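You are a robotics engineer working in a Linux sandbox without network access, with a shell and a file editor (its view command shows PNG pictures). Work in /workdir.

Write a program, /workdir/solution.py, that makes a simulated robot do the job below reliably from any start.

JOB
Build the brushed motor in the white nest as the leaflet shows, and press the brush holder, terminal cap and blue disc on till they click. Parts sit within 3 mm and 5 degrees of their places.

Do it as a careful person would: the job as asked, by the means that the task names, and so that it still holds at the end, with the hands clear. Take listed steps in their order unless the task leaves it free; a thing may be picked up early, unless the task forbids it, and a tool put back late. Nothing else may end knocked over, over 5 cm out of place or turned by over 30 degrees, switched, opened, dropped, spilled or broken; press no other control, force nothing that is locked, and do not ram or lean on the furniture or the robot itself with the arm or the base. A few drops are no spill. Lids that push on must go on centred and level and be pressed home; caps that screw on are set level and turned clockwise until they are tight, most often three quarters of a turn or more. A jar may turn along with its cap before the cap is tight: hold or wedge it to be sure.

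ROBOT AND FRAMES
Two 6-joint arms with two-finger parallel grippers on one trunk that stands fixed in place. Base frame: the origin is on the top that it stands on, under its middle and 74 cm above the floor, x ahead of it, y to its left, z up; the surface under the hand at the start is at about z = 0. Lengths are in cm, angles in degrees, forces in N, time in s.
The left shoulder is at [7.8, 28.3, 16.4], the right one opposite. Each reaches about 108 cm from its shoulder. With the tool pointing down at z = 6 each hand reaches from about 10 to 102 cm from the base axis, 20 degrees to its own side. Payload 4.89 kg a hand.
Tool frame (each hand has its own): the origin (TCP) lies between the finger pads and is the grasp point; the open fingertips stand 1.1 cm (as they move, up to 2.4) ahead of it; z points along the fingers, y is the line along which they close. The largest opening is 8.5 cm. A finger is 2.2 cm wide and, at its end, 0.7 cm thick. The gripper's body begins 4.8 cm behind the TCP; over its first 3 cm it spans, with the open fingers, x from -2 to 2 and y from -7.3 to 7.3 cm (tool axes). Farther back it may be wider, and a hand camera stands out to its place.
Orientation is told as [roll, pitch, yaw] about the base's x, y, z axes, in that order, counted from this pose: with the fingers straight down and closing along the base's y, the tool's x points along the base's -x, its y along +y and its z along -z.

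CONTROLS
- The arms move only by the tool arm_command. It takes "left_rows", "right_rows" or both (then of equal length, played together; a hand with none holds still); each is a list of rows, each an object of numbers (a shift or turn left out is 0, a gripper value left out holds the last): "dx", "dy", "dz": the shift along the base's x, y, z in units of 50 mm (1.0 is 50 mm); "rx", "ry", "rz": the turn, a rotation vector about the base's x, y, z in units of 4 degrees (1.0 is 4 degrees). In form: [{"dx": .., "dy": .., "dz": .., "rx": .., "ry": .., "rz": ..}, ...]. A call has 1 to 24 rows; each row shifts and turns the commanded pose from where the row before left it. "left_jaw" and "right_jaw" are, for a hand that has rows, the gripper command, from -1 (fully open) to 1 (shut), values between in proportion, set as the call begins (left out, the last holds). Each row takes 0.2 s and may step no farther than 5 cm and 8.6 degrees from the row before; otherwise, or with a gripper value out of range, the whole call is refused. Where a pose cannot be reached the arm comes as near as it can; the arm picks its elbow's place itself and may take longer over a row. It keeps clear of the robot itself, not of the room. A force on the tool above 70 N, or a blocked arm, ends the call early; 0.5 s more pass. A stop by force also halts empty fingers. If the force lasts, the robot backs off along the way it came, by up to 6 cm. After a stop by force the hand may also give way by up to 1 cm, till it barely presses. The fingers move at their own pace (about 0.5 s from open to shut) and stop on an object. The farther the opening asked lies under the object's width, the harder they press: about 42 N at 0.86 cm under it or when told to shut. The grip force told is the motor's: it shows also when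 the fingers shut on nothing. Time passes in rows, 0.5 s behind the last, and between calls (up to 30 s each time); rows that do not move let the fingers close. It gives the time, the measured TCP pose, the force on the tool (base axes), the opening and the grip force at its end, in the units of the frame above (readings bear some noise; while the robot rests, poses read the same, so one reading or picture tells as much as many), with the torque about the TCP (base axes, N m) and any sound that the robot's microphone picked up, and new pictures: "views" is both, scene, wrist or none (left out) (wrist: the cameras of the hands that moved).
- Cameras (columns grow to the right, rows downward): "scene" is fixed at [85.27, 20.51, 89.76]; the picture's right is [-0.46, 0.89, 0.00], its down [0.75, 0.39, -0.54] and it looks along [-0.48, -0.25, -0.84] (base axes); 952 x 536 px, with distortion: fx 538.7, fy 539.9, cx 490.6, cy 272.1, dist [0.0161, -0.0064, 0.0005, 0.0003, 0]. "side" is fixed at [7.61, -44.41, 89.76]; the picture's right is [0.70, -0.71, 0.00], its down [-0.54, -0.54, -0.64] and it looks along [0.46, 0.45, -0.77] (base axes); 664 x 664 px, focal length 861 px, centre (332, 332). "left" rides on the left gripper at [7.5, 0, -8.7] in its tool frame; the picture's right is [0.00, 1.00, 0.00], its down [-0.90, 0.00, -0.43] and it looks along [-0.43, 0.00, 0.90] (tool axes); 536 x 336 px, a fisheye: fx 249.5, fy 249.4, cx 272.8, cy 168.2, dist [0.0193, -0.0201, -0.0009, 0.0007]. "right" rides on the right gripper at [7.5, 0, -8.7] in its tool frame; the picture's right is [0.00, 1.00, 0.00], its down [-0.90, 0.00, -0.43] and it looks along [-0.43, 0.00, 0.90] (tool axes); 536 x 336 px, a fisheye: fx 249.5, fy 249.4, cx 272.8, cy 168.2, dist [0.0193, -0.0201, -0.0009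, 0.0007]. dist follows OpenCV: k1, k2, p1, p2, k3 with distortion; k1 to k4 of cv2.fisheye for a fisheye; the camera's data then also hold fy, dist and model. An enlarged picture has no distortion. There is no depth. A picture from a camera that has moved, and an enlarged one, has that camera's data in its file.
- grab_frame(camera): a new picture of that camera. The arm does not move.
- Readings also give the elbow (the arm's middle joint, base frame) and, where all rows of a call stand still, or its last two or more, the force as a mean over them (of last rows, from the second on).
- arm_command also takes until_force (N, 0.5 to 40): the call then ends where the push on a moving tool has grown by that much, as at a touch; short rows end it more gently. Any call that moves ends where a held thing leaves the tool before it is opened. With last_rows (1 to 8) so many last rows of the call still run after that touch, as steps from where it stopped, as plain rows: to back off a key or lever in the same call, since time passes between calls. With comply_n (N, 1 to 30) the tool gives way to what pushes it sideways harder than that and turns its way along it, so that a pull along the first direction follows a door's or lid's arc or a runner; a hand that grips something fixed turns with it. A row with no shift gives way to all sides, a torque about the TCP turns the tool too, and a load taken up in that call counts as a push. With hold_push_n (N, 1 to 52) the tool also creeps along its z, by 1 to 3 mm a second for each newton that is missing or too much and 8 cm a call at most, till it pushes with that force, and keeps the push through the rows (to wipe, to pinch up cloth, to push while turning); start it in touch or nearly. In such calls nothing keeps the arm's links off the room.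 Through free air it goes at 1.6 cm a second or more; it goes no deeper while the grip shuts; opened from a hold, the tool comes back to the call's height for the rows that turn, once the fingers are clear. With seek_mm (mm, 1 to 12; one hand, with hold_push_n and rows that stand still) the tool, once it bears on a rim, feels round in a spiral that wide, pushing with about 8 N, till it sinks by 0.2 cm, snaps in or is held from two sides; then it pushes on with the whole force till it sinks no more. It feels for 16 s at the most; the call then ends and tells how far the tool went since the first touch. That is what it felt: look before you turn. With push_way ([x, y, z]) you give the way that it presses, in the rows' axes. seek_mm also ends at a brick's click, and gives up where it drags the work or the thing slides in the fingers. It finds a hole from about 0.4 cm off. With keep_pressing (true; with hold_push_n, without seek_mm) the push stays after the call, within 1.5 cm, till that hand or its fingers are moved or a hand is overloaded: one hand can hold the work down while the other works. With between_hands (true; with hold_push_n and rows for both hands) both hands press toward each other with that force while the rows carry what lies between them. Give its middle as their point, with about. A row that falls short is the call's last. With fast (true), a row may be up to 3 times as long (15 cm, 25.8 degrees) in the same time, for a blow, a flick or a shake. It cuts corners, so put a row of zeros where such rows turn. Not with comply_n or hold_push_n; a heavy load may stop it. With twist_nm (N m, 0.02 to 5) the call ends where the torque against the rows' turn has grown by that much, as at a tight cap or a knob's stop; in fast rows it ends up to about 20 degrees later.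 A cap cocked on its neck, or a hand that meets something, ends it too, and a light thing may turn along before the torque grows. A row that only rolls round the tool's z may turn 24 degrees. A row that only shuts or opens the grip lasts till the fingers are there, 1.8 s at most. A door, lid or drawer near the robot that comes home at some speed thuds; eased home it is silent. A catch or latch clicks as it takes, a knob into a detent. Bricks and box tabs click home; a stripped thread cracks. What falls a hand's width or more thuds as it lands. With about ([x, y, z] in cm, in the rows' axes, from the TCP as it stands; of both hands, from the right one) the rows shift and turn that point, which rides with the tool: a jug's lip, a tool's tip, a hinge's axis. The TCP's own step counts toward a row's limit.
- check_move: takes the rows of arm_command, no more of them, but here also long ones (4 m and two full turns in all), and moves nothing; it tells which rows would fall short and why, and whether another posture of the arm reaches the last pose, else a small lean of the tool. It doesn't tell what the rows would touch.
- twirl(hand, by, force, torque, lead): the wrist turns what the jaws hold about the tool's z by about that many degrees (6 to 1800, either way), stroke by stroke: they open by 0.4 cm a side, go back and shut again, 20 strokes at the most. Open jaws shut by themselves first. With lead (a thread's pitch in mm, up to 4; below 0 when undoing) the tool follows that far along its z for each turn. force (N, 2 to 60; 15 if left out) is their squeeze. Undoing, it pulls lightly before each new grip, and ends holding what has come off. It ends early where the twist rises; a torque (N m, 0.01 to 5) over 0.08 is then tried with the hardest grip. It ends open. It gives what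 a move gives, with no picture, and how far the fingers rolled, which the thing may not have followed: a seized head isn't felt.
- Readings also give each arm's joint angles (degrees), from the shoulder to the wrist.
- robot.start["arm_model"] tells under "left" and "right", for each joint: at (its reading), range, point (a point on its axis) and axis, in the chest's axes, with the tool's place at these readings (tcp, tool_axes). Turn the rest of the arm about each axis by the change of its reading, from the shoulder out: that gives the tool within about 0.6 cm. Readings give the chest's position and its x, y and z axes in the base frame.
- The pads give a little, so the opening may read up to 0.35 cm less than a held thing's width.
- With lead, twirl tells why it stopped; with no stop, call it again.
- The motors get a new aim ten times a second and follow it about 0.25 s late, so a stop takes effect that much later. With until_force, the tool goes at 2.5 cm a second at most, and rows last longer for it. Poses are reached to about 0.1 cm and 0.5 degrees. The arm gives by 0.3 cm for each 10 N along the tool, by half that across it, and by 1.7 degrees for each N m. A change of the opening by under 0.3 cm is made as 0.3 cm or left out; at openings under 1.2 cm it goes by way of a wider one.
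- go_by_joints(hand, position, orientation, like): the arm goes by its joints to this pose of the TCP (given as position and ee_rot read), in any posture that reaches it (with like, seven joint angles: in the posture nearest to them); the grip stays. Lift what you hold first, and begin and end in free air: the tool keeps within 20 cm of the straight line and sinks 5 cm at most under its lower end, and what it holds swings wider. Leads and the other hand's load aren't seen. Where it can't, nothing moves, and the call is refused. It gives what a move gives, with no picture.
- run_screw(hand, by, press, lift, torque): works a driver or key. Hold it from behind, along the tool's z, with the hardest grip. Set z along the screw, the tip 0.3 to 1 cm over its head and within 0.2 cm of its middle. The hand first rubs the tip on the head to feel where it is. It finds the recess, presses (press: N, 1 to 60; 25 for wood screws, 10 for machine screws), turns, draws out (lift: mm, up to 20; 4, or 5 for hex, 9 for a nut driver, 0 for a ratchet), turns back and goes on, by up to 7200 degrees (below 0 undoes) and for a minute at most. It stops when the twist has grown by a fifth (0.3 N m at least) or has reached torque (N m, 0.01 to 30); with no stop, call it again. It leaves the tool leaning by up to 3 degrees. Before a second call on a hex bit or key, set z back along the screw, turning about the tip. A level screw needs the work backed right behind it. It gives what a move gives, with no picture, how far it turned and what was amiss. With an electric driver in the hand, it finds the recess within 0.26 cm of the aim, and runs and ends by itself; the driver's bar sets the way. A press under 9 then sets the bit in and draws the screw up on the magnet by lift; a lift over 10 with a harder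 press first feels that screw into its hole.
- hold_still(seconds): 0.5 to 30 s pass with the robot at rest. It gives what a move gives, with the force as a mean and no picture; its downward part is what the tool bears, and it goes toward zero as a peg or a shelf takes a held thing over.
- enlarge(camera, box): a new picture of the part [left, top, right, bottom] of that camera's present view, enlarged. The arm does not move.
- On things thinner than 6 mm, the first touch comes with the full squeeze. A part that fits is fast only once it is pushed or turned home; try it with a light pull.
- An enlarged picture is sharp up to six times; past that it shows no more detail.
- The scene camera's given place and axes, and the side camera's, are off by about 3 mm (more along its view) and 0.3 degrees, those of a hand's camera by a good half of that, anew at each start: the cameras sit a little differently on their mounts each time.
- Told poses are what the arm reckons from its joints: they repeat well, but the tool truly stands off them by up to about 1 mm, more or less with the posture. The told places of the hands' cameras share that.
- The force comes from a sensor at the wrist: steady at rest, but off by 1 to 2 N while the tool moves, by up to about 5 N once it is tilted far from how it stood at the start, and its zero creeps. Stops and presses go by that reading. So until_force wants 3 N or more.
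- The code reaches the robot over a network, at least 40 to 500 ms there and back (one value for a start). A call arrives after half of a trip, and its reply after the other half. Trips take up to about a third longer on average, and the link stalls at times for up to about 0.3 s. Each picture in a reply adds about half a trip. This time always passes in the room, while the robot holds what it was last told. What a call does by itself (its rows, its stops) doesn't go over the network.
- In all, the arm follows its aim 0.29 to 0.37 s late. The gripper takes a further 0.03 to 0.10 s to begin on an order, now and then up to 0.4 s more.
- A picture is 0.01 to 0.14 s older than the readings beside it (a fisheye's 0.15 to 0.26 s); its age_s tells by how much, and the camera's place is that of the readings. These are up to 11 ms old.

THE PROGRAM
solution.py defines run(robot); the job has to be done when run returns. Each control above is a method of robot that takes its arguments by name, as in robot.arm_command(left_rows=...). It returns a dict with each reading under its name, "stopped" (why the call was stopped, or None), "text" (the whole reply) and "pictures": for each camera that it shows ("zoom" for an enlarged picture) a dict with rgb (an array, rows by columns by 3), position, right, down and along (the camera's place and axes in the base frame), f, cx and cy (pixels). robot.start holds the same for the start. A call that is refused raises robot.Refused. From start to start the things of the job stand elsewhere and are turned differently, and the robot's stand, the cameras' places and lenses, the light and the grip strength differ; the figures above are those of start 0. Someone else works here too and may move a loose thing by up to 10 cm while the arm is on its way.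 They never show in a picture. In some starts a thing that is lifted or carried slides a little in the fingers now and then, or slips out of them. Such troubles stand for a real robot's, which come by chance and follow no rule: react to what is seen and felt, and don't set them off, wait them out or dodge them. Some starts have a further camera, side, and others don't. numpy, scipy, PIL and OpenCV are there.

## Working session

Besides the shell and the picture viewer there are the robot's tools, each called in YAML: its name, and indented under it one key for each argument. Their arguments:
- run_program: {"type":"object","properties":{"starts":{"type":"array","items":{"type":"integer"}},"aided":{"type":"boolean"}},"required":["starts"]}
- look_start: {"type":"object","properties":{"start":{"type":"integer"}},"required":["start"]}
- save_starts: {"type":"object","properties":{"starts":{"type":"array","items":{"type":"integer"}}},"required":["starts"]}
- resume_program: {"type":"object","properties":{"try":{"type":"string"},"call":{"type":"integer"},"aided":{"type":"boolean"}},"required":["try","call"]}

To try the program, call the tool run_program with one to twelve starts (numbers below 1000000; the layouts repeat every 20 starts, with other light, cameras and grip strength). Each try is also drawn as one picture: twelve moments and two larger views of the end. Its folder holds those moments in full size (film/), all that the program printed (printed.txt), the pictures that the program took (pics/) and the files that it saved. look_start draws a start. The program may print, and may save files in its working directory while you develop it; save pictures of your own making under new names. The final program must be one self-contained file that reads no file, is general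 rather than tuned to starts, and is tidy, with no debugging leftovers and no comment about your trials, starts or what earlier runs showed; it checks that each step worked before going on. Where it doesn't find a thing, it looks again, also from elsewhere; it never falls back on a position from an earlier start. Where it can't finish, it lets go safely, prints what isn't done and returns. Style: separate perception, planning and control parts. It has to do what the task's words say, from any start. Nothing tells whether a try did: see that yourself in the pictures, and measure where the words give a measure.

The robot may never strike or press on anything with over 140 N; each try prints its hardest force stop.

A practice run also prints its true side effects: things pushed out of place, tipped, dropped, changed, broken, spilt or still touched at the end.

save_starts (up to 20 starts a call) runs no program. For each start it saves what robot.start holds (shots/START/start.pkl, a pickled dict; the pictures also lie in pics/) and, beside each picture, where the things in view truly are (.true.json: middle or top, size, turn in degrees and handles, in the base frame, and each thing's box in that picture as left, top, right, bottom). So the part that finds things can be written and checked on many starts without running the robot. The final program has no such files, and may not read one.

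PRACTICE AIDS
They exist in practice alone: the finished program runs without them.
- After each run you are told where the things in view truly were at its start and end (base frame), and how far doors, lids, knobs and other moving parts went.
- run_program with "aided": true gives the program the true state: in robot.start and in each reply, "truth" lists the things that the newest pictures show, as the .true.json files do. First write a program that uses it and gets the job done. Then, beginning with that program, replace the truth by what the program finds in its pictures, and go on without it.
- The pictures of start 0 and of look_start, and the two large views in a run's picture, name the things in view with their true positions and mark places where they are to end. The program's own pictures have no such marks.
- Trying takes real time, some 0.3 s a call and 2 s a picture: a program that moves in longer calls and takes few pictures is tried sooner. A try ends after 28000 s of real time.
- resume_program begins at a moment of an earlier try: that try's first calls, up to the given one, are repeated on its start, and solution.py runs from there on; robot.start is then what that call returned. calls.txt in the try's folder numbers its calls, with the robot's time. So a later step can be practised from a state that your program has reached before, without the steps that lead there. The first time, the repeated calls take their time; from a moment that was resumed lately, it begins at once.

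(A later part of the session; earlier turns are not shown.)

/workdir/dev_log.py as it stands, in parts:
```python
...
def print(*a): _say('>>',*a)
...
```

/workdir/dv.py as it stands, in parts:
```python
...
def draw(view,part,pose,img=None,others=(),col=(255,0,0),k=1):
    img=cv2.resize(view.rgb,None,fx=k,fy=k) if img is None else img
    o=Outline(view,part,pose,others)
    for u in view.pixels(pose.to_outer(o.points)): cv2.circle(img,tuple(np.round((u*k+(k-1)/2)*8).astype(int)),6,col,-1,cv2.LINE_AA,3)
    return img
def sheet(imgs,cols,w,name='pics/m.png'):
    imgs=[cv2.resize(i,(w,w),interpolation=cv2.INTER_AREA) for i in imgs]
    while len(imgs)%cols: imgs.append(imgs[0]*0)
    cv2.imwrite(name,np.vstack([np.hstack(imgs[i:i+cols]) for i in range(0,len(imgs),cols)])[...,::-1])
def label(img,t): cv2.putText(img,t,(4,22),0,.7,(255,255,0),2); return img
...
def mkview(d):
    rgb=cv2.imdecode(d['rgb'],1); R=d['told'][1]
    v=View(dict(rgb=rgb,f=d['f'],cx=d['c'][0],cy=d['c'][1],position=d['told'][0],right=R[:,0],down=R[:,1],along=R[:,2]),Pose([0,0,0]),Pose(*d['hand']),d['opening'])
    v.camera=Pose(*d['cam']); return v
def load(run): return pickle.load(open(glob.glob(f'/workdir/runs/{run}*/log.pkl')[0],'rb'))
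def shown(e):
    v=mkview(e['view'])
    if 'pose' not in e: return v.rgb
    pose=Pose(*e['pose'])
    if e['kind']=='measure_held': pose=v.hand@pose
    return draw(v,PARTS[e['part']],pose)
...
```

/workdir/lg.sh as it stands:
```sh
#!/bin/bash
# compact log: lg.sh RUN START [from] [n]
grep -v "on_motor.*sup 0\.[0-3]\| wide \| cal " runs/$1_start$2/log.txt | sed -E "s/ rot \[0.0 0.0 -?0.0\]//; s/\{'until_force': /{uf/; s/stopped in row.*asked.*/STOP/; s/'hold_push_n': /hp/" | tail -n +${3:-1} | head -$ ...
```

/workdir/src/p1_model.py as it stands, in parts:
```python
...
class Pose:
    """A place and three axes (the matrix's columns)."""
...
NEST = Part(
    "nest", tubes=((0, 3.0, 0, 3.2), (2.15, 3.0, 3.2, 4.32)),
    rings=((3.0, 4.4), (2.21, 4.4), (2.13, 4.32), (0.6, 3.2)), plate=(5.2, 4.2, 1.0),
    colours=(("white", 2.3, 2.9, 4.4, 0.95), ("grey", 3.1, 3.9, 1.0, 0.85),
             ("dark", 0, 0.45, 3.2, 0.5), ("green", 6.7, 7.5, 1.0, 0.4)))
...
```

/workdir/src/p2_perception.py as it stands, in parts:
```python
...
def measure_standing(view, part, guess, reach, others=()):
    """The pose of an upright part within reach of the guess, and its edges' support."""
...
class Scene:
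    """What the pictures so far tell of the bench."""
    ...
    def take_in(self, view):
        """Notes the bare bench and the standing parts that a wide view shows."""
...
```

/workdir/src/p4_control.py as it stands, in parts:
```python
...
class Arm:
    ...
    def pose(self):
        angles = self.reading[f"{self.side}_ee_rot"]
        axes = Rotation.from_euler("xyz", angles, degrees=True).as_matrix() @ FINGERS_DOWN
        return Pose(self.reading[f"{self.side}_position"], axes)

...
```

run_program:
  starts: [3,7,9,12]
  aided: true

```text
start 3: the program ran to its end; ended at 208 s after 111 calls; force stops 1, the hardest at 70 N; side effects: brushed leaflet is still touched; picture: runs/022_start3/film.png
truly, at the start (base frame, cm): large motor can middle [25.9, 20.4, 3.0], turned 95.0 degrees; flux sleeve middle [45.4, 22.1, 1.6], turned 94.0 degrees; ferrite magnet ring middle [26.5, -5.3, 1.8], turned 80.0 degrees; large wound rotor middle [42.0, -19.0, 6.3], turned -90.0 degrees; brush holder middle [47.8, -10.1, 0.8], turned -177.0 degrees; terminal cap middle [38.2, 9.2, 0.8], turned 17.0 degrees; speed sensor disc middle [35.6, -28.1, 0.7], turned 169.0 degrees; leaflet middle [65.5, -0.1, 13.3], turned -89.0 degrees; parts bin middle [70.5, 43.0, 3.0], turned -93.0 degrees; parts bin middle [70.5, -53.0, 3.0], turned -87.0 degrees
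truly, at the end (base frame, cm): large motor can middle [25.9, 20.4, 3.0], turned 95.0 degrees; flux sleeve middle [45.4, 22.1, 1.6], turned 94.0 degrees; ferrite magnet ring middle [26.5, -5.3, 1.8], turned 80.0 degrees; large wound rotor middle [42.0, -19.0, 6.3], turned -90.0 degrees; brush holder middle [47.8, -10.1, 0.8], turned -177.0 degrees; terminal cap middle [38.2, 9.2, 0.8], turned 17.0 degrees; speed sensor disc middle [35.6, -28.1, 0.7], turned 169.0 degrees; leaflet middle [68.6, 1.1, 13.3], turned -89.0 degrees; parts bin middle [70.5, -53.0, 3.0], turned -87.0 degrees
Stopped: stopped in row 12 (right hand): the force on the tool passed its limit at 70 N (the readings are from after the stop); the commanded pose is now the measured one. | Not done: can, flux sleeve, magnet ring, rotor, brush holder, terminal cap, blue disc.

start 7: the program ran to its end; ended at 706 s after 464 calls; force stops 0; side effects: none; picture: runs/022_start7/film.png
truly, at the start (base frame, cm): large motor can middle [43.6, -7.8, 3.0], turned -126.0 degrees; flux sleeve middle [31.7, 10.2, 1.6], turned 94.0 degrees; ferrite magnet ring middle [35.9, 17.5, 1.8], turned 162.0 degrees; large wound rotor middle [42.0, -19.0, 6.3], turned -90.0 degrees; brush holder middle [13.5, 1.8, 0.8], turned -6.0 degrees; terminal cap middle [27.7, -34.2, 0.8], turned -85.0 degrees; speed sensor disc middle [25.4, 6.7, 0.7], turned -38.0 degrees; parts bin middle [70.5, 43.0, 3.0], turned -93.0 degrees; leaflet middle [63.2, 1.8, 13.3], turned -74.0 degrees
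truly, at the end (base frame, cm): large motor can middle [37.0, -5.0, 6.2], turned -123.0 degrees; flux sleeve middle [37.0, -5.0, 6.0], turned 77.0 degrees; ferrite magnet ring middle [37.0, -5.1, 6.0], turned 147.0 degrees; large wound rotor middle [36.9, -5.0, 7.2], turned -10.0 degrees; brush holder middle [37.0, -5.0, 9.6], turned 90.0 degrees; terminal cap middle [37.0, -5.0, 10.9], turned -90.0 degrees; speed sensor disc middle [36.9, -5.0, 12.6], turned 71.0 degrees; leaflet middle [63.2, 1.8, 13.3], turned -74.0 degrees
The rotor needs another attempt: dropped. | The brush holder needs another attempt: dropped. | The terminal cap needs another attempt: dropped. | The blue disc needs another attempt: dropped.

start 9: the program ran to its end; ended at 1110 s after 522 calls; force stops 0; side effects: none; picture: runs/022_start9/film.png
truly, at the start (base frame, cm): large motor can middle [27.0, 7.1, 3.0], turned 180.0 degrees; flux sleeve middle [26.1, -12.4, 1.6], turned 13.0 degrees; ferrite magnet ring middle [20.5, -2.4, 1.8], turned 0.0 degrees; large wound rotor middle [42.0, -19.0, 6.3], turned -90.0 degrees; brush holder middle [49.3, 6.8, 0.8], turned -61.0 degrees; terminal cap middle [34.4, -30.6, 0.8], turned -49.0 degrees; speed sensor disc middle [41.6, 9.1, 0.7], turned 57.0 degrees; leaflet middle [66.1, -5.6, 13.3], turned -89.0 degrees; parts bin middle [70.5, -53.0, 3.0], turned -87.0 degrees; parts bin middle [70.5, 43.0, 3.0], turned -93.0 degrees
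truly, at the end (base frame, cm): large motor can middle [37.0, -5.1, 6.2], turned -174.0 degrees; flux sleeve middle [37.0, -5.1, 6.0], turned 24.0 degrees; ferrite magnet ring middle [37.0, -5.1, 6.0], turned 20.0 degrees; large wound rotor middle [35.2, -16.9, 1.4], turned -71.0 degrees; brush holder middle [49.3, 6.8, 0.8], turned -61.0 degrees; terminal cap middle [34.4, -30.6, 0.8], turned -49.0 degrees; speed sensor disc middle [41.6, 9.1, 0.7], turned 57.0 degrees; leaflet middle [66.1, -5.6, 13.3], turned -89.0 degrees
The rotor needs another attempt: dropped. | The rotor needs another attempt: it did not find its way in. | The rotor needs another attempt: no hand can get at it. | The rotor needs another attempt: it did not find its way in. | The rotor needs another attempt: no hand can get at it. | The rotor needs another attempt: it did not find its way in. | The rotor needs another attempt: it did not find it

start 12: the program ran to its end; ended at 1451 s after 668 calls; force stops 0; side effects: none; picture: runs/022_start12/film.png
truly, at the start (base frame, cm): large motor can middle [40.6, 4.0, 3.0], turned 106.0 degrees; flux sleeve middle [32.8, 40.2, 1.6], turned 171.0 degrees; ferrite magnet ring middle [10.6, 14.2, 1.8], turned -136.0 degrees; large wound rotor middle [37.0, -4.0, 6.3], turned -90.0 degrees; brush holder middle [37.2, -12.1, 0.8], turned -48.0 degrees; terminal cap middle [15.9, 6.8, 0.8], turned 68.0 degrees; speed sensor disc middle [22.3, 15.0, 0.7], turned -6.0 degrees; leaflet middle [60.0, 18.1, 13.3], turned -99.0 degrees; parts bin middle [65.5, -38.0, 3.0], turned -87.0 degrees; parts bin middle [65.5, 58.0, 3.0], turned -93.0 degrees
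truly, at the end (base frame, cm): large motor can middle [32.0, 10.0, 6.2], turned -141.0 degrees; flux sleeve middle [31.9, 10.0, 6.0], turned -86.0 degrees; ferrite magnet ring middle [31.9, 10.0, 6.0], turned -27.0 degrees; large wound rotor middle [26.9, -0.9, 1.4], turned -51.0 degrees; brush holder middle [37.2, -12.1, 0.8], turned -48.0 degrees; terminal cap middle [15.9, 6.8, 0.8], turned 68.0 degrees; speed sensor disc middle [22.3, 15.0, 0.7], turned -6.0 degrees; leaflet middle [60.0, 18.1, 13.3], turned -99.0 degrees
The rotor needs another attempt: dropped. | The rotor needs another attempt: it did not find its way in. | The rotor needs another attempt: it did not find its way in. | The rotor needs another attempt: it did not find its way in. | The rotor needs another attempt: it did not find its way in. | The rotor needs another attempt: it did not find its way in. | The rotor needs another attempt: it did n
```

```bash
cd /workdir; cat runs/022_start3/log.txt | cut -c1-200; tail -8 runs/022_start3/calls.txt
```

```text
#0 wide [42 -18 34]
#1 wide [42 18 34]
#2 wide [22 20 34]
#3 wide [24 -14 34]
#4 cal 6 None
#5 wide [42 -18 34]
#6 wide [42 18 34]
#7 wide [22 20 34]
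#8 wide [24 -14 34]
#9 wide [32 0 34]
#10 wide [40 -36 34]
#11 wide [34 31 34]
#12 wide [58 -20 34]
#13 cal 6 None
#14 wide [42 -18 34]
#15 wide [42 18 34]
#16 wide [22 20 34]
#17 wide [24 -14 34]
#18 wide [32 0 34]
#19 wide [40 -36 34]
#20 wide [34 31 34]
#21 wide [58 -20 34]
#22 wide [56 18 34]
   t208 r [60.79 -15.82 12.97] yaw -77 o 8.52 F [-0.3 0.1 1.0]  stopped in row 12 (right hand): the force on the tool passed its limit at 70 N (the readin
>> Stopped: stopped in row 12 (right hand): the force on the tool passed its limit at 70 N (the readings are from after the stop); the commanded pose is now the measured one.
>> Not done: can, flux sleeve, magnet ring, rotor, brush holder, terminal cap, blue disc.
real 360
104 194.6 s arm_command
105 194.8 s enlarge
106 197.1 s check_move
107 202.7 s arm_command
108 204.1 s arm_command
109 204.3 s enlarge
110 204.7 s check_move
111 207.6 s arm_command
```

View /workdir/runs/022_start3/film.png

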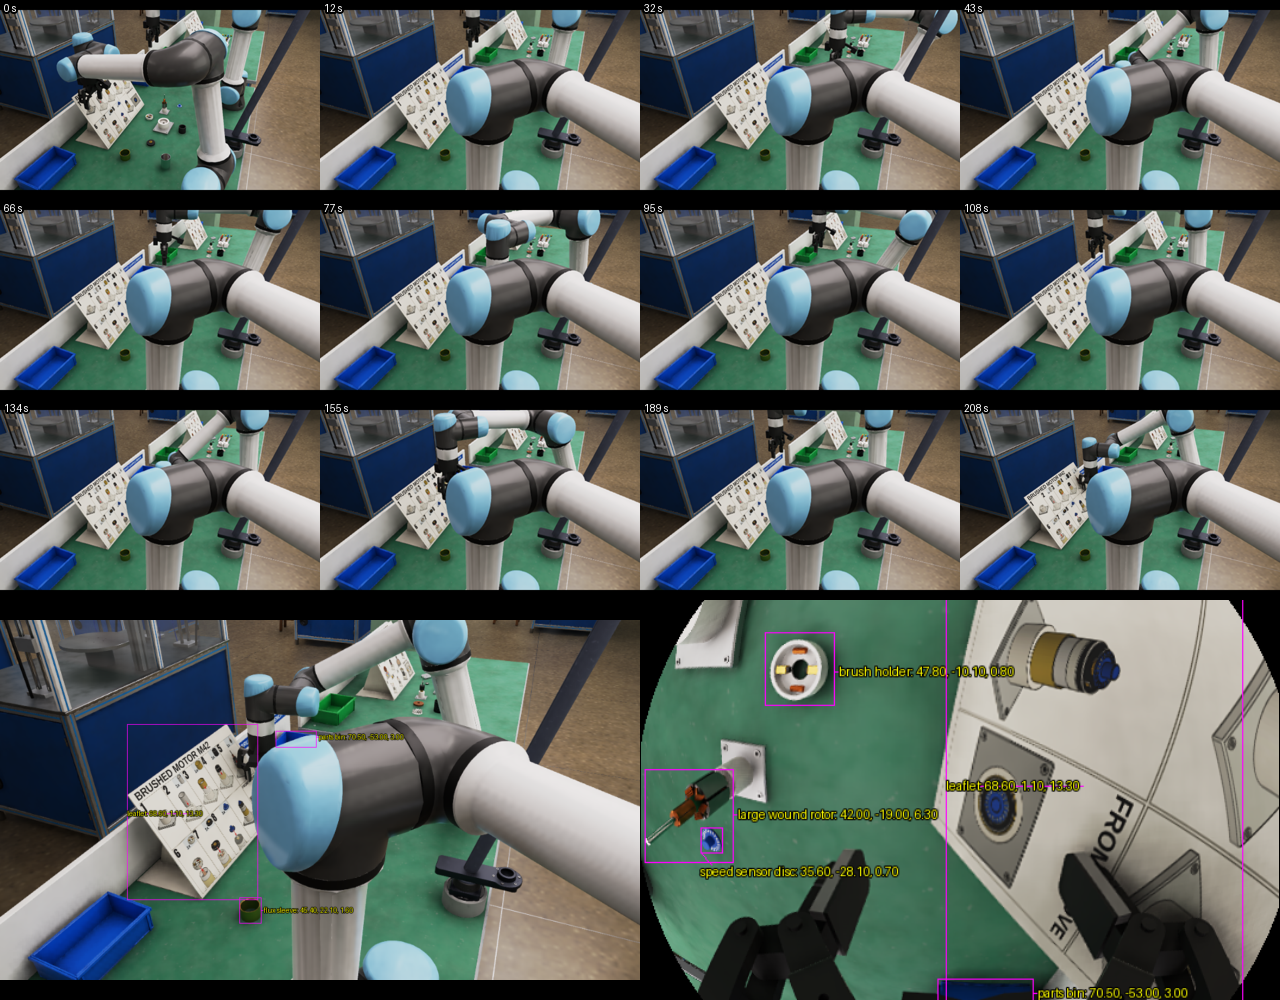

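```bash
cd /workdir && python3 - <<'E'
from dv import *
L=load('022_start3'); sc=Scene()
for i in range(4):
    sc.take_in(mkview(L[i]['view']))
print([(round(float(s.score),2),s.pose.p[:2].round(1).tolist(),round(s.pose.yaw)) for s in sorted(sc.sightings,key=lambda s:-s.score) if s.part is NEST][:8])
ims=[label(shown(L[i]),str(i)) for i in range(4)]
for k in (4,13):
    nest=Pose(*L[k]['nest']); print(k,nest.p,nest.yaw)
    for j,d in enumerate(L[k]['views']):
        v=mkview(d); p,s=measure_standing(v,NEST,nest,1.0); print('  ',v.hand.p,round(v.hand.yaw),p.p,round(p.yaw,1),round(s,2))
        if k==4 or j<2: ims.append(label(draw(v,NEST,p),f'{k}/{j}'))
sheet(ims,4,400)
E
```

```text
[(0.79, [37.3, -5.1], -269), (0.77, [37.0, -4.6], -270), (0.64, [37.3, -4.6], -269), (0.36, [60.8, -15.9], 5), (0.21, [60.1, 7.1], -195), (0.11, [59.2, 16.2], -266)]
4 [37.336 -5.054  0.   ] -268.5546020662845
   [ 34.238 -11.171  15.99 ] -116 [37.096 -5.076  0.   ] 88.7 0.32
   [37.344 -5.031  7.991] -56 [37.305 -5.152  0.   ] -265.8 0.2
   [38.508  0.862 24.05 ] -11 [37.193 -4.895  0.   ] 88.5 0.31
   [37.354 -5.098  8.053] 34 [37.2   -4.734  0.   ] -267.2 0.19
   [37.435 -5.031  8.036] -236 [36.795 -4.78   0.   ] 86.4 0.21
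   [ 36.225 -10.837  24.041] -191 [36.793 -4.949  0.   ] 88.5 0.31
13 [36.793 -4.576  0.   ] 89.97578971266401
   [ 33.812 -10.777  16.003] -115 [37.233 -5.063  0.   ] -269.9 0.32
   [36.835 -4.514  8.03 ] -56 [37.356 -5.15   0.   ] 86.5 0.26
   [37.936  1.293 23.993] -10 [37.201 -4.893  0.   ] 88.5 0.29
   [36.836 -4.589  8.06 ] 35 [37.226 -4.472  0.   ] -269.9 0.23
   [36.959 -4.512  8.032] -235 [36.576 -4.564  0.   ] -269.7 0.21
   [ 35.858 -10.316  24.08 ] -190 [36.808 -4.956  0.   ] -268.5 0.31
```

View /workdir/pics/m.png

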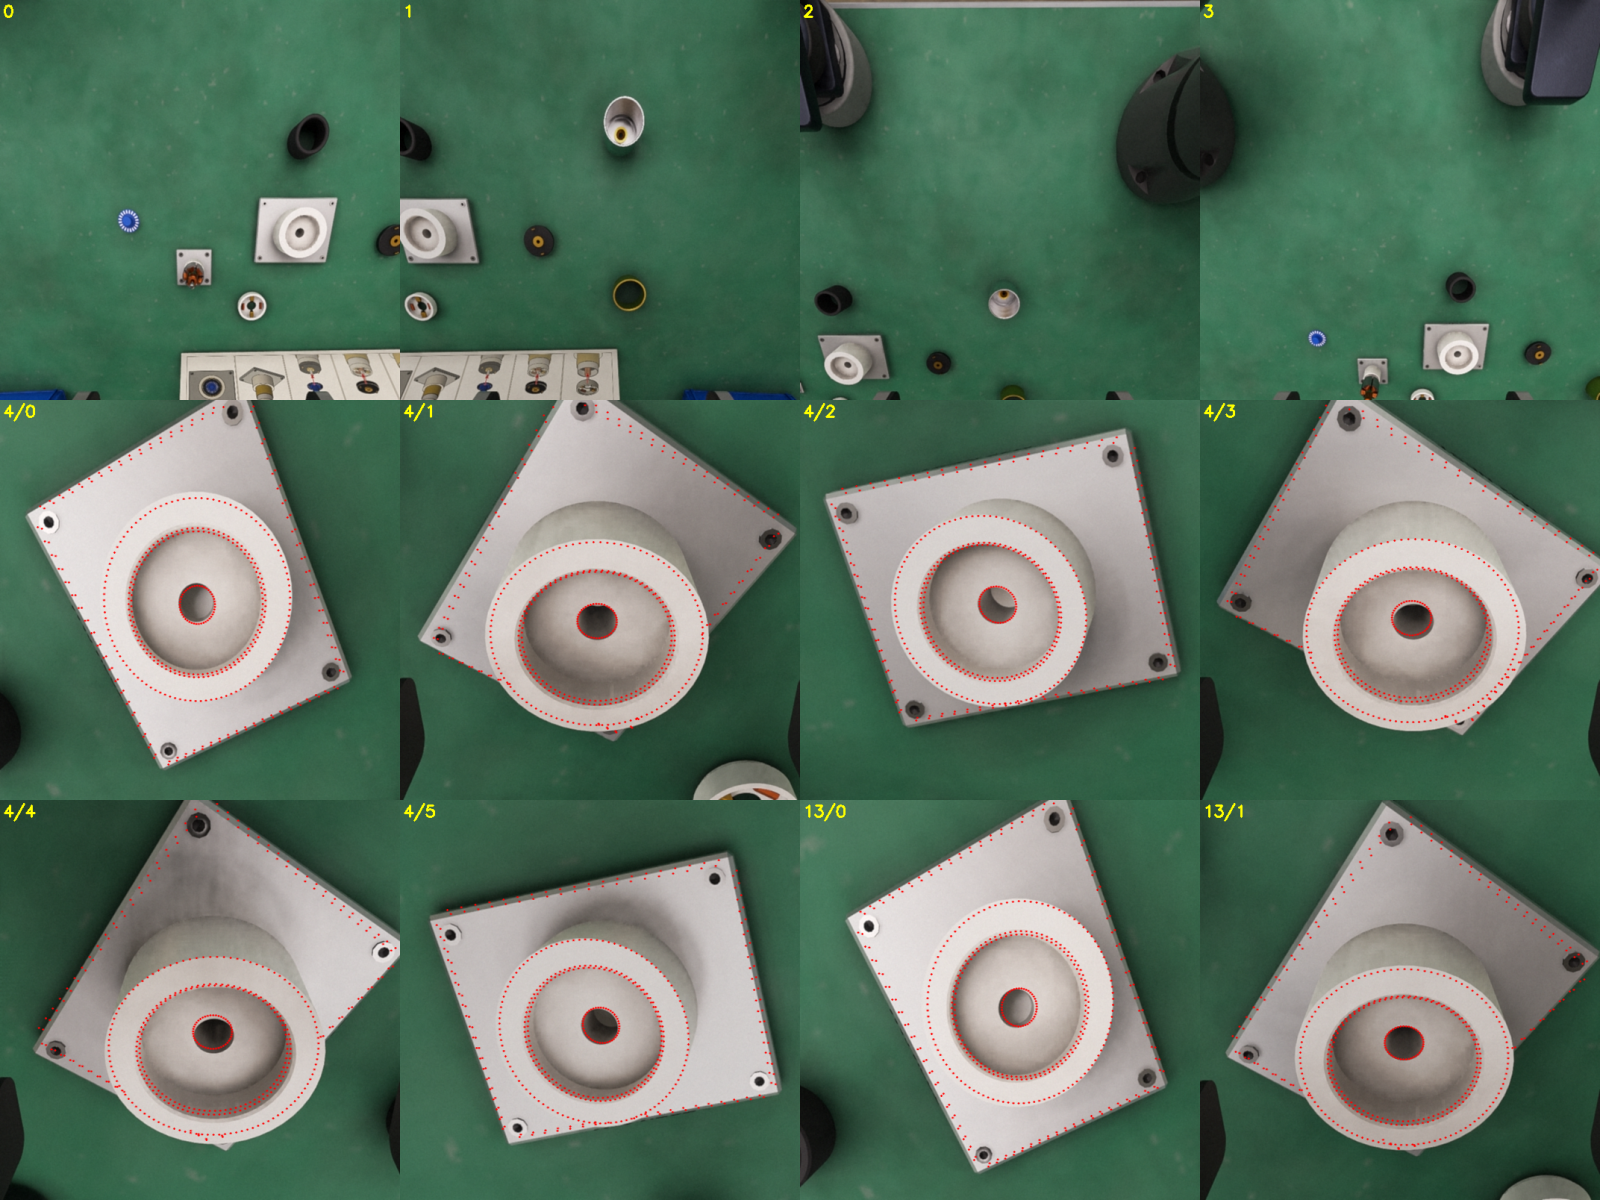

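```bash
cd /workdir && grep -h " cal " runs/*/log.txt | grep -v None | sed -E "s/.*cal [0-9] \('\[([^]]*)\]', '\[([^]]*)\]'.*/\1 \2/" | sort -u | python3 -c "
import sys,numpy as np
A=np.array([[float(x) for x in l.split()] for l in sys.stdin if len(l.split())==6]); np.set_printoptions(precision=2,suppress=True); print(len(A),'sd',A.std(0),'mean',A.mean(0),'max',abs(A).max(0))"
python3 - <<'E'
from dv import *
L=load('022_start3'); e=L[4]; nest=Pose(*e['nest'])
for dz in np.arange(-.3,1.3,.15):
    o=[]
    for d in e['views']:
        v=mkview(d); v.camera=v.told_camera@Pose([0,0,dz]); p,s=measure_standing(v,NEST,nest,1.0); o.append(round(s,2))
    print(round(dz,2),o)
E
```

```text
48 sd [0.12 0.13 0.26 0.09 0.17 0.25] mean [ 0.02  0.03  0.09  0.04 -0.05 -0.08] max [0.46 0.27 0.57 0.34 0.73 1.61]
-0.3 [np.float64(0.26), np.float64(0.2), np.float64(0.24), np.float64(0.18), np.float64(0.17), np.float64(0.3)]
-0.15 [np.float64(0.37), np.float64(0.18), np.float64(0.33), np.float64(0.18), np.float64(0.19), np.float64(0.26)]
0.0 [np.float64(0.32), np.float64(0.2), np.float64(0.31), np.float64(0.19), np.float64(0.21), np.float64(0.31)]
0.15 [np.float64(0.38), np.float64(0.28), np.float64(0.32), np.float64(0.28), np.float64(0.21), np.float64(0.33)]
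0.3 [np.float64(0.49), np.float64(0.28), np.float64(0.36), np.float64(0.26), np.float64(0.29), np.float64(0.31)]
0.45 [np.float64(0.44), np.float64(0.3), np.float64(0.48), np.float64(0.31), np.float64(0.3), np.float64(0.4)]
0.6 [np.float64(0.82), np.float64(0.48), np.float64(0.71), np.float64(0.34), np.float64(0.37), np.float64(0.53)]
0.75 [np.float64(0.81), np.float64(0.78), np.float64(0.78), np.float64(0.78), np.float64(0.85), np.float64(0.65)]
0.9 [np.float64(0.36), np.float64(0.36), np.float64(0.58), np.float64(0.44), np.float64(0.43), np.float64(0.61)]
1.05 [np.float64(0.39), np.float64(0.32), np.float64(0.38), np.float64(0.36), np.float64(0.33), np.float64(0.39)]
1.2 [np.float64(0.3), np.float64(0.24), np.float64(0.31), np.float64(0.24), np.float64(0.3), np.float64(0.25)]
```

```bash
cd /workdir && grep " cal " runs/*/log.txt | grep -E "1\.61|0\.73|0\.46" | cut -c1-200; ./lg.sh 022 12 1 400 | grep -n "DROP rotor" ; ./lg.sh 022 12 1 400 | awk '/DROP rotor/{f=1} f' | head -42; echo;  ./lg.sh 022 7 1 400 | awk '/DROP rotor/{f=1} f' | grep -v "standing" | head -75
```

```text
runs/010_start0/log.txt:#4 cal 5 ('[0.46 -0.03 0.10]', '[-0.01 -0.73 0.03]', '[31.90 -0.04 0.00]', 89.59, 0.01)
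runs/011_start0/log.txt:#4 cal 5 ('[-0.08 0.08 -0.20]', '[-0.03 0.61 -1.61]', '[31.93 0.03 0.00]', -268.34, 0.01)
31:DROP rotor {'centre': [26.8, -0.8, 1.3], 'yaw': -41.0, 'tilt': 92}
DROP rotor {'centre': [26.8, -0.8, 1.3], 'yaw': -41.0, 'tilt': 92}
>> The rotor needs another attempt: dropped.
  found 0.65@[28 1]t91 0.55@[28 1]t90 0.54@[28 1]t91 0.53@[28 1]t90 0.50@[28 1]t92 0.20@[32 11]t0 0.16@[25 -2]t90 0.12@[25 -2]t91
#38 fallen rotor [28.2 0.7 1.4] t91 y47 -> [28.2 0.8 1.3] t91 y47 sup 0.45
#39 fallen rotor [28.2 0.8 1.3] t91 y47 -> [28.2 0.9 1.3] t91 y47 sup 0.45
   t290 l [28.21 0.93 2.88] yaw -133 o 2.72 F [-0.3 0.5 0.9] {uf5} 
   t292 l [28.21 0.92 2.89] yaw -134 o 1.16 F [-0.1 0.2 1.5]  
#40 held rotor [-7.97 -0.01 1.44] d [-0.03 -0.01 0.07] rot [-0.0 0.5 0.0] sup 0.59 
   t301 l [30.85 8.88 15.82] yaw -135 o 1.16 F [0.3 6.3 -3.8] {uf8} 
   t326 l [30.77 8.90 10.32] yaw -136 o 1.16 F [1.4 5.8 3.0] {hp8, 'seek_mm': 5} 
#41 held rotor [-8.03 -0.00 1.54] d [-0.06 0.00 0.10] rot [-0.0 0.4 0.0] sup 0.62 
   t339 l [30.82 8.93 15.61] yaw -135 o 1.16 F [0.6 6.5 -3.5] {uf8} 
   t364 l [30.73 8.87 10.32] yaw -137 o 1.16 F [2.7 7.0 2.9] {hp8, 'seek_mm': 5} 
#42 held rotor [-8.06 0.01 1.62] d [-0.04 0.01 0.08] rot [-0.0 0.5 0.0] sup 0.61 
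   t377 l [30.81 8.85 15.32] yaw -135 o 1.16 F [-0.1 6.6 -3.5] {uf8} 
   t402 l [31.01 8.96 10.33] yaw -137 o 1.16 F [-7.4 4.8 4.6] {hp8, 'seek_mm': 5} 
>> The rotor needs another attempt: it did not find its way in.
   t425 l [28.30 0.96 2.97] yaw -133 o 1.16 F [-0.4 0.2 0.6] {uf5} STOP
#48 fallen rotor [28.2 0.9 1.3] t91 y47 -> [28.2 0.9 1.3] t90 y46 sup 0.42
#49 fallen rotor [28.2 0.9 1.3] t90 y46 -> [28.1 0.9 1.3] t91 y47 sup 0.44
   t451 l [28.14 0.84 2.98] yaw -134 o 2.68 F [0.3 -0.9 -0.3] {uf5} 
   t452 l [28.15 0.83 2.99] yaw -134 o 1.16 F [0.6 -0.3 0.0]  
#50 held rotor [-7.86 -0.04 1.64] d [-0.02 0.03 0.05] rot [-0.0 0.3 0.0] sup 0.64 
   t462 l [31.99 8.35 15.39] yaw -90 o 1.16 F [-0.4 2.6 -2.9] {uf8} 
   t485 l [31.91 8.02 10.31] yaw -93 o 1.16 F [0.8 0.4 6.2] {hp8, 'seek_mm': 5} 
#51 held rotor [-7.88 -0.03 2.12] d [-0.02 0.01 0.48] rot [0.0 3.6 0.0] sup 0.68 
   t498 l [32.01 8.45 13.98] yaw -90 o 1.16 F [0.1 3.5 -4.1] {uf8} 
   t510 l [31.91 7.88 10.32] yaw -89 o 1.16 F [0.4 3.6 -1.2] {hp8, 'seek_mm': 5} stopped in row 2 (left hand): it sank and bears again, or is held from two sides; the com
#52 held rotor [-7.81 -0.03 2.72] d [0.07 -0.00 0.61] rot [0.1 4.7 0.0] sup 0.72 
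   t521 l [31.94 8.45 12.09] yaw -90 o 1.16 F [0.9 3.5 -3.1] {uf8} 
   t530 l [31.86 8.23 10.31] yaw -89 o 1.16 F [0.8 4.7 -1.6] {hp8, 'seek_mm': 5} stopped in row 2 (left hand): it sank and bears again, or is held from two sides; the com
>> The rotor needs another attempt: it did not find its way in.
   t542 l [28.15 0.77 3.73] yaw -134 o 1.16 F [0.1 -0.3 -1.0] {uf5} STOP
#58 fallen rotor [28.1 0.9 1.3] t91 y47 -> [28.2 0.9 1.3] t91 y46 sup 0.40
#59 fallen rotor [28.2 0.9 1.3] t91 y46 -> [28.2 0.9 1.3] t91 y45 sup 0.42
   t568 l [28.21 0.82 3.04] yaw -134 o 2.68 F [-0.2 0.8 0.2] {uf5} 
   t569 l [28.19 0.84 3.03] yaw -134 o 1.16 F [-0.1 0.4 0.2]  
#60 held rotor [-7.89 -0.08 1.66] d [-0.03 0.01 0.07] rot [0.0 0.3 -0.0] sup 0.57 
   t579 l [30.69 8.74 15.75] yaw -135 o 1.16 F [0.7 5.8 -3.7] {uf8} 
   t603 l [30.69 8.80 10.31] yaw -139 o 1.16 F [-5.8 4.1 3.4] {hp8, 'seek_mm': 5} 
#61 held rotor [-7.98 -0.06 1.65] d [-0.09 0.02 -0.01] rot [-0.0 -0.1 0.0] sup 0.60 
   t616 l [30.69 8.79 15.75] yaw -135 o 1.16 F [-0.2 6.4 -3.7] {uf8} 

DROP rotor {'centre': [33.4, -18.0, 1.4], 'yaw': -72.0, 'tilt': 90}
>> The rotor needs another attempt: dropped.
  found 0.61@[36 -17]t90 0.56@[36 -17]t90 0.55@[36 -17]t90 0.53@[36 -17]t90 0.50@[36 -17]t89 0.31@[37 -5]t0 0.19@[31 -19]t90 0.18@[31 -19]t90
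#38 fallen rotor [35.6 -17.3 1.4] t90 y18 -> [35.6 -17.4 1.4] t89 y19 sup 0.64
#39 fallen rotor [35.6 -17.4 1.4] t89 y19 -> [35.6 -17.3 1.4] t90 y18 sup 0.74
   t328 l [36.37 -17.16 2.76] yaw -162 o 2.76 F [0.1 0.3 0.9] {uf5} 
   t330 l [36.36 -17.15 2.76] yaw -161 o 1.15 F [0.4 0.5 0.9]  
#40 held rotor [-6.89 -0.00 5.52] d [0.01 -0.01 -0.03] rot [0.1 0.0 0.0] sup 0.84 
   t344 l [36.99 -6.40 11.54] yaw -90 o 1.15 F [0.6 -1.3 0.7] {uf8} 
#41 on_motor rotor [37.07 -5.10 1.52] d [0.01 -0.02 0.02] sup 0.74 
   t364 l [13.58 1.68 2.77] yaw -186 o 5.68 F [0.3 -0.2 0.6] {uf5} 
   t366 l [13.58 1.67 2.81] yaw -186 o 4.21 F [-0.1 0.0 0.4]  
#44 held brush holder [-0.06 0.04 2.80] d [-0.05 0.08 -0.01] sup 0.92  turn -6.2
   t377 l [21.61 -6.32 10.26] yaw -107 o 5.75 F [1.7 -1.7 1.3]   heard: thud
   t385 l [21.56 -6.27 18.03] yaw -107 o 0.0 F [-0.2 0.0 0.5]  
DROP brush holder {'centre': [23.6, 0.2, 0.8], 'yaw': 70.0, 'tilt': 0}
>> The brush holder needs another attempt: dropped.
   t398 l [23.64 0.13 2.74] yaw -110 o 5.73 F [0.0 -0.1 0.4] {uf5} 
   t400 l [23.64 0.13 2.77] yaw -110 o 4.21 F [-0.4 0.0 0.4]  
#48 held brush holder [0.05 0.05 2.74] d [0.06 0.07 -0.03] rot [-0.2 0.2 0.0] sup 0.88  turn 70.3
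#49 held brush holder [0.04 0.05 2.73] d [-0.00 0.00 -0.00] rot [-0.0 0.1 -0.0] sup 0.84  turn 89.9
   t412 l [37.06 -5.10 11.69] yaw -90 o 4.21 F [-0.5 -0.2 1.4] {uf8} STOP
#50 held brush holder [0.03 0.05 2.74] d [-0.01 -0.00 0.00] rot [-0.0 -0.1 0.0] sup 0.75  turn 89.9
   t414 l [37.07 -5.11 11.68] yaw -90 o 4.21 F [-3.4 2.4 15.0] {hp15} 
   t416 l [37.05 -5.11 11.67] yaw -90 o 4.21 F [-2.2 3.8 24.4] {hp25} 
   t418 l [37.05 -5.08 11.55] yaw -90 o 4.21 F [-4.9 3.6 33.8] {hp35}  heard: snap
#51 on_motor brush holder [37.01 -5.03 8.85] d [-0.05 0.05 0.05] sup 0.88  turn 89.9
   t436 l [27.71 -34.37 2.54] yaw -85 o 5.75 F [0.2 -0.1 0.7] {uf5} 
   t438 l [27.70 -34.35 2.57] yaw -85 o 4.21 F [-0.1 -0.3 0.5]  
#54 held terminal cap [0.07 0.05 2.56] d [0.03 0.02 -0.01] rot [0.1 -0.2 -0.0] sup 0.91  turn -84.8
   t460 l [27.73 -18.39 17.95] yaw -8 o 0.0 F [0.3 -0.3 0.1]  
DROP terminal cap {'centre': [23.6, -17.7, 0.8], 'yaw': -6.0, 'tilt': 0}
>> The terminal cap needs another attempt: dropped.
   t476 l [23.68 -17.76 2.55] yaw -6 o 5.68 F [-0.2 0.1 0.1] {uf5} 
   t477 l [23.68 -17.77 2.57] yaw -6 o 4.21 F [0.0 -0.7 0.5]  
#58 held terminal cap [0.01 0.04 2.58] d [0.02 0.03 0.01] rot [-0.0 -0.1 -0.0] sup 0.93  turn -6.0
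#59 held terminal cap [0.01 0.03 2.59] d [-0.01 -0.01 0.01] rot [0.1 -0.1 0.0] sup 0.93  turn -89.7
   t489 l [36.99 -5.08 12.81] yaw -90 o 4.21 F [-0.1 -0.2 1.2] {uf8} STOP
#60 held terminal cap [-0.01 0.04 2.60] d [-0.01 0.01 0.02] rot [0.1 -0.2 0.0] sup 0.86  turn 89.7
   t492 l [37.00 -5.07 12.69] yaw -90 o 4.21 F [-2.6 2.7 15.1] {hp15}  heard: snap
#61 on_motor terminal cap [37.02 -5.06 10.07] d [-0.04 0.02 -0.03] sup 0.92  turn 89.8
   t506 l [25.51 6.65 2.80] yaw -75 o 2.69 F [0.5 0.0 -0.2] {uf5} 
   t507 l [25.51 6.66 2.81] yaw -75 o 1.2 F [0.5 -0.1 0.2]  
#64 held blue disc [0.05 0.03 2.77] d [0.05 0.05 -0.04] rot [-0.0 0.1 0.0] sup 0.82  turn -2.1
   t526 l [21.47 -5.29 18.00] yaw -57 o 0.0 F [0.2 0.3 0.1]  
DROP blue disc {'centre': [16.0, 2.5, 0.7], 'yaw': 96.0, 'tilt': 180}
>> The blue disc needs another attempt: dropped.
  found 1.00@[16 3]t180 1.00@[16 3]t180 1.00@[16 3]t180 0.92@[16 3]t127 0.00@[25 7]t0
#75 fallen blue disc [16.0 2.5 1.2] t180 y0 -> [16.1 2.5 1.2] t180 y-0 sup 0.97
#76 fallen blue disc [16.1 2.5 1.2] t180 y-0 -> [16.0 2.5 1.2] t180 y-0 sup 0.99
   t580 l [15.38 2.81 2.72] yaw -30 o 4.39 F [1.1 -1.3 -0.2] {uf5} 
   t581 l [15.38 2.81 2.73] yaw -30 o 2.88 F [1.0 -1.3 0.1]  
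#77 held blue disc [0.07 0.02 1.55] d [0.00 -0.03 -0.03] rot [-0.0 0.5 0.0] sup 0.98  turn None
   t592 l [15.37 2.87 2.98] yaw -57 o 2.88 F [1.7 0.6 2.8] {uf4} STOP
  found 0.96@[11 5]t128 0.85@[11 5]t128 0.84@[11 5]t129
#88 fallen blue disc [11.1 4.6 1.2] t128 y67 -> [11.0 4.6 1.3] t129 y59 sup 0.93
#89 fallen blue disc [11.0 4.6 1.3] t129 y59 -> [11.0 4.6 1.2] t129 y59 sup 0.85
   t651 l [11.34 5.32 2.76] yaw -121 o 4.44 F [1.3 0.3 0.2] {uf5} 
   t653 l [11.33 5.33 2.77] yaw -121 o 2.88 F [1.0 -0.2 0.5]  
#90 held blue disc [-0.01 0.01 1.68] d [0.01 -0.07 -0.01] rot [-0.1 -0.6 0.0] sup 0.76  turn 8.4
   t664 l [11.35 5.30 2.99] yaw -60 o 2.88 F [1.4 -0.4 2.5] {uf4} STOP
   t681 l [10.78 6.37 2.84] yaw -60 o 2.76 F [0.7 0.1 0.3] {uf5} 
   t682 l [10.77 6.37 2.84] yaw -60 o 1.15 F [0.6 0.0 0.7]  
#94 held blue disc [0.06 0.01 2.82] d [0.05 -0.01 -0.02] rot [0.0 0.1 -0.0] sup 0.91  turn 7.8
#95 held blue disc [0.07 0.01 2.82] d [0.00 -0.00 -0.00] rot [0.0 0.1 -0.0] sup 0.90  turn 0.1
   t692 l [37.13 -5.12 15.56] yaw -50 o 1.15 F [-0.7 0.4 3.5] {uf8} STOP
   t694 l [37.12 -5.15 14.90] yaw -50 o 1.15 F [0.2 0.5 2.0] {hp8, 'seek_mm': 5} stopped in row 2 (left hand): it sank and bears again, or is held from two sides; the com
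#96 held blue disc [0.11 0.01 2.79] d [0.05 -0.00 -0.03] rot [-0.0 2.4 0.0] sup 0.83  turn -1.2
   t697 l [37.17 -5.27 14.86] yaw -50 o 1.15 F [-0.9 2.1 16.6] {hp15} 
   t699 l [37.18 -5.25 14.84] yaw -50 o 1.15 F [-2.5 3.5 24.0] {hp25} 
   t701 l [37.16 -5.16 14.78] yaw -50 o 1.15 F [-4.7 3.9 35.3] {hp35}  heard: snap
#97 on_motor blue disc [36.98 -5.05 11.95] d [-0.08 0.03 0.05] sup 0.74  turn -1.4
>> The motor is built.
real 1336
```

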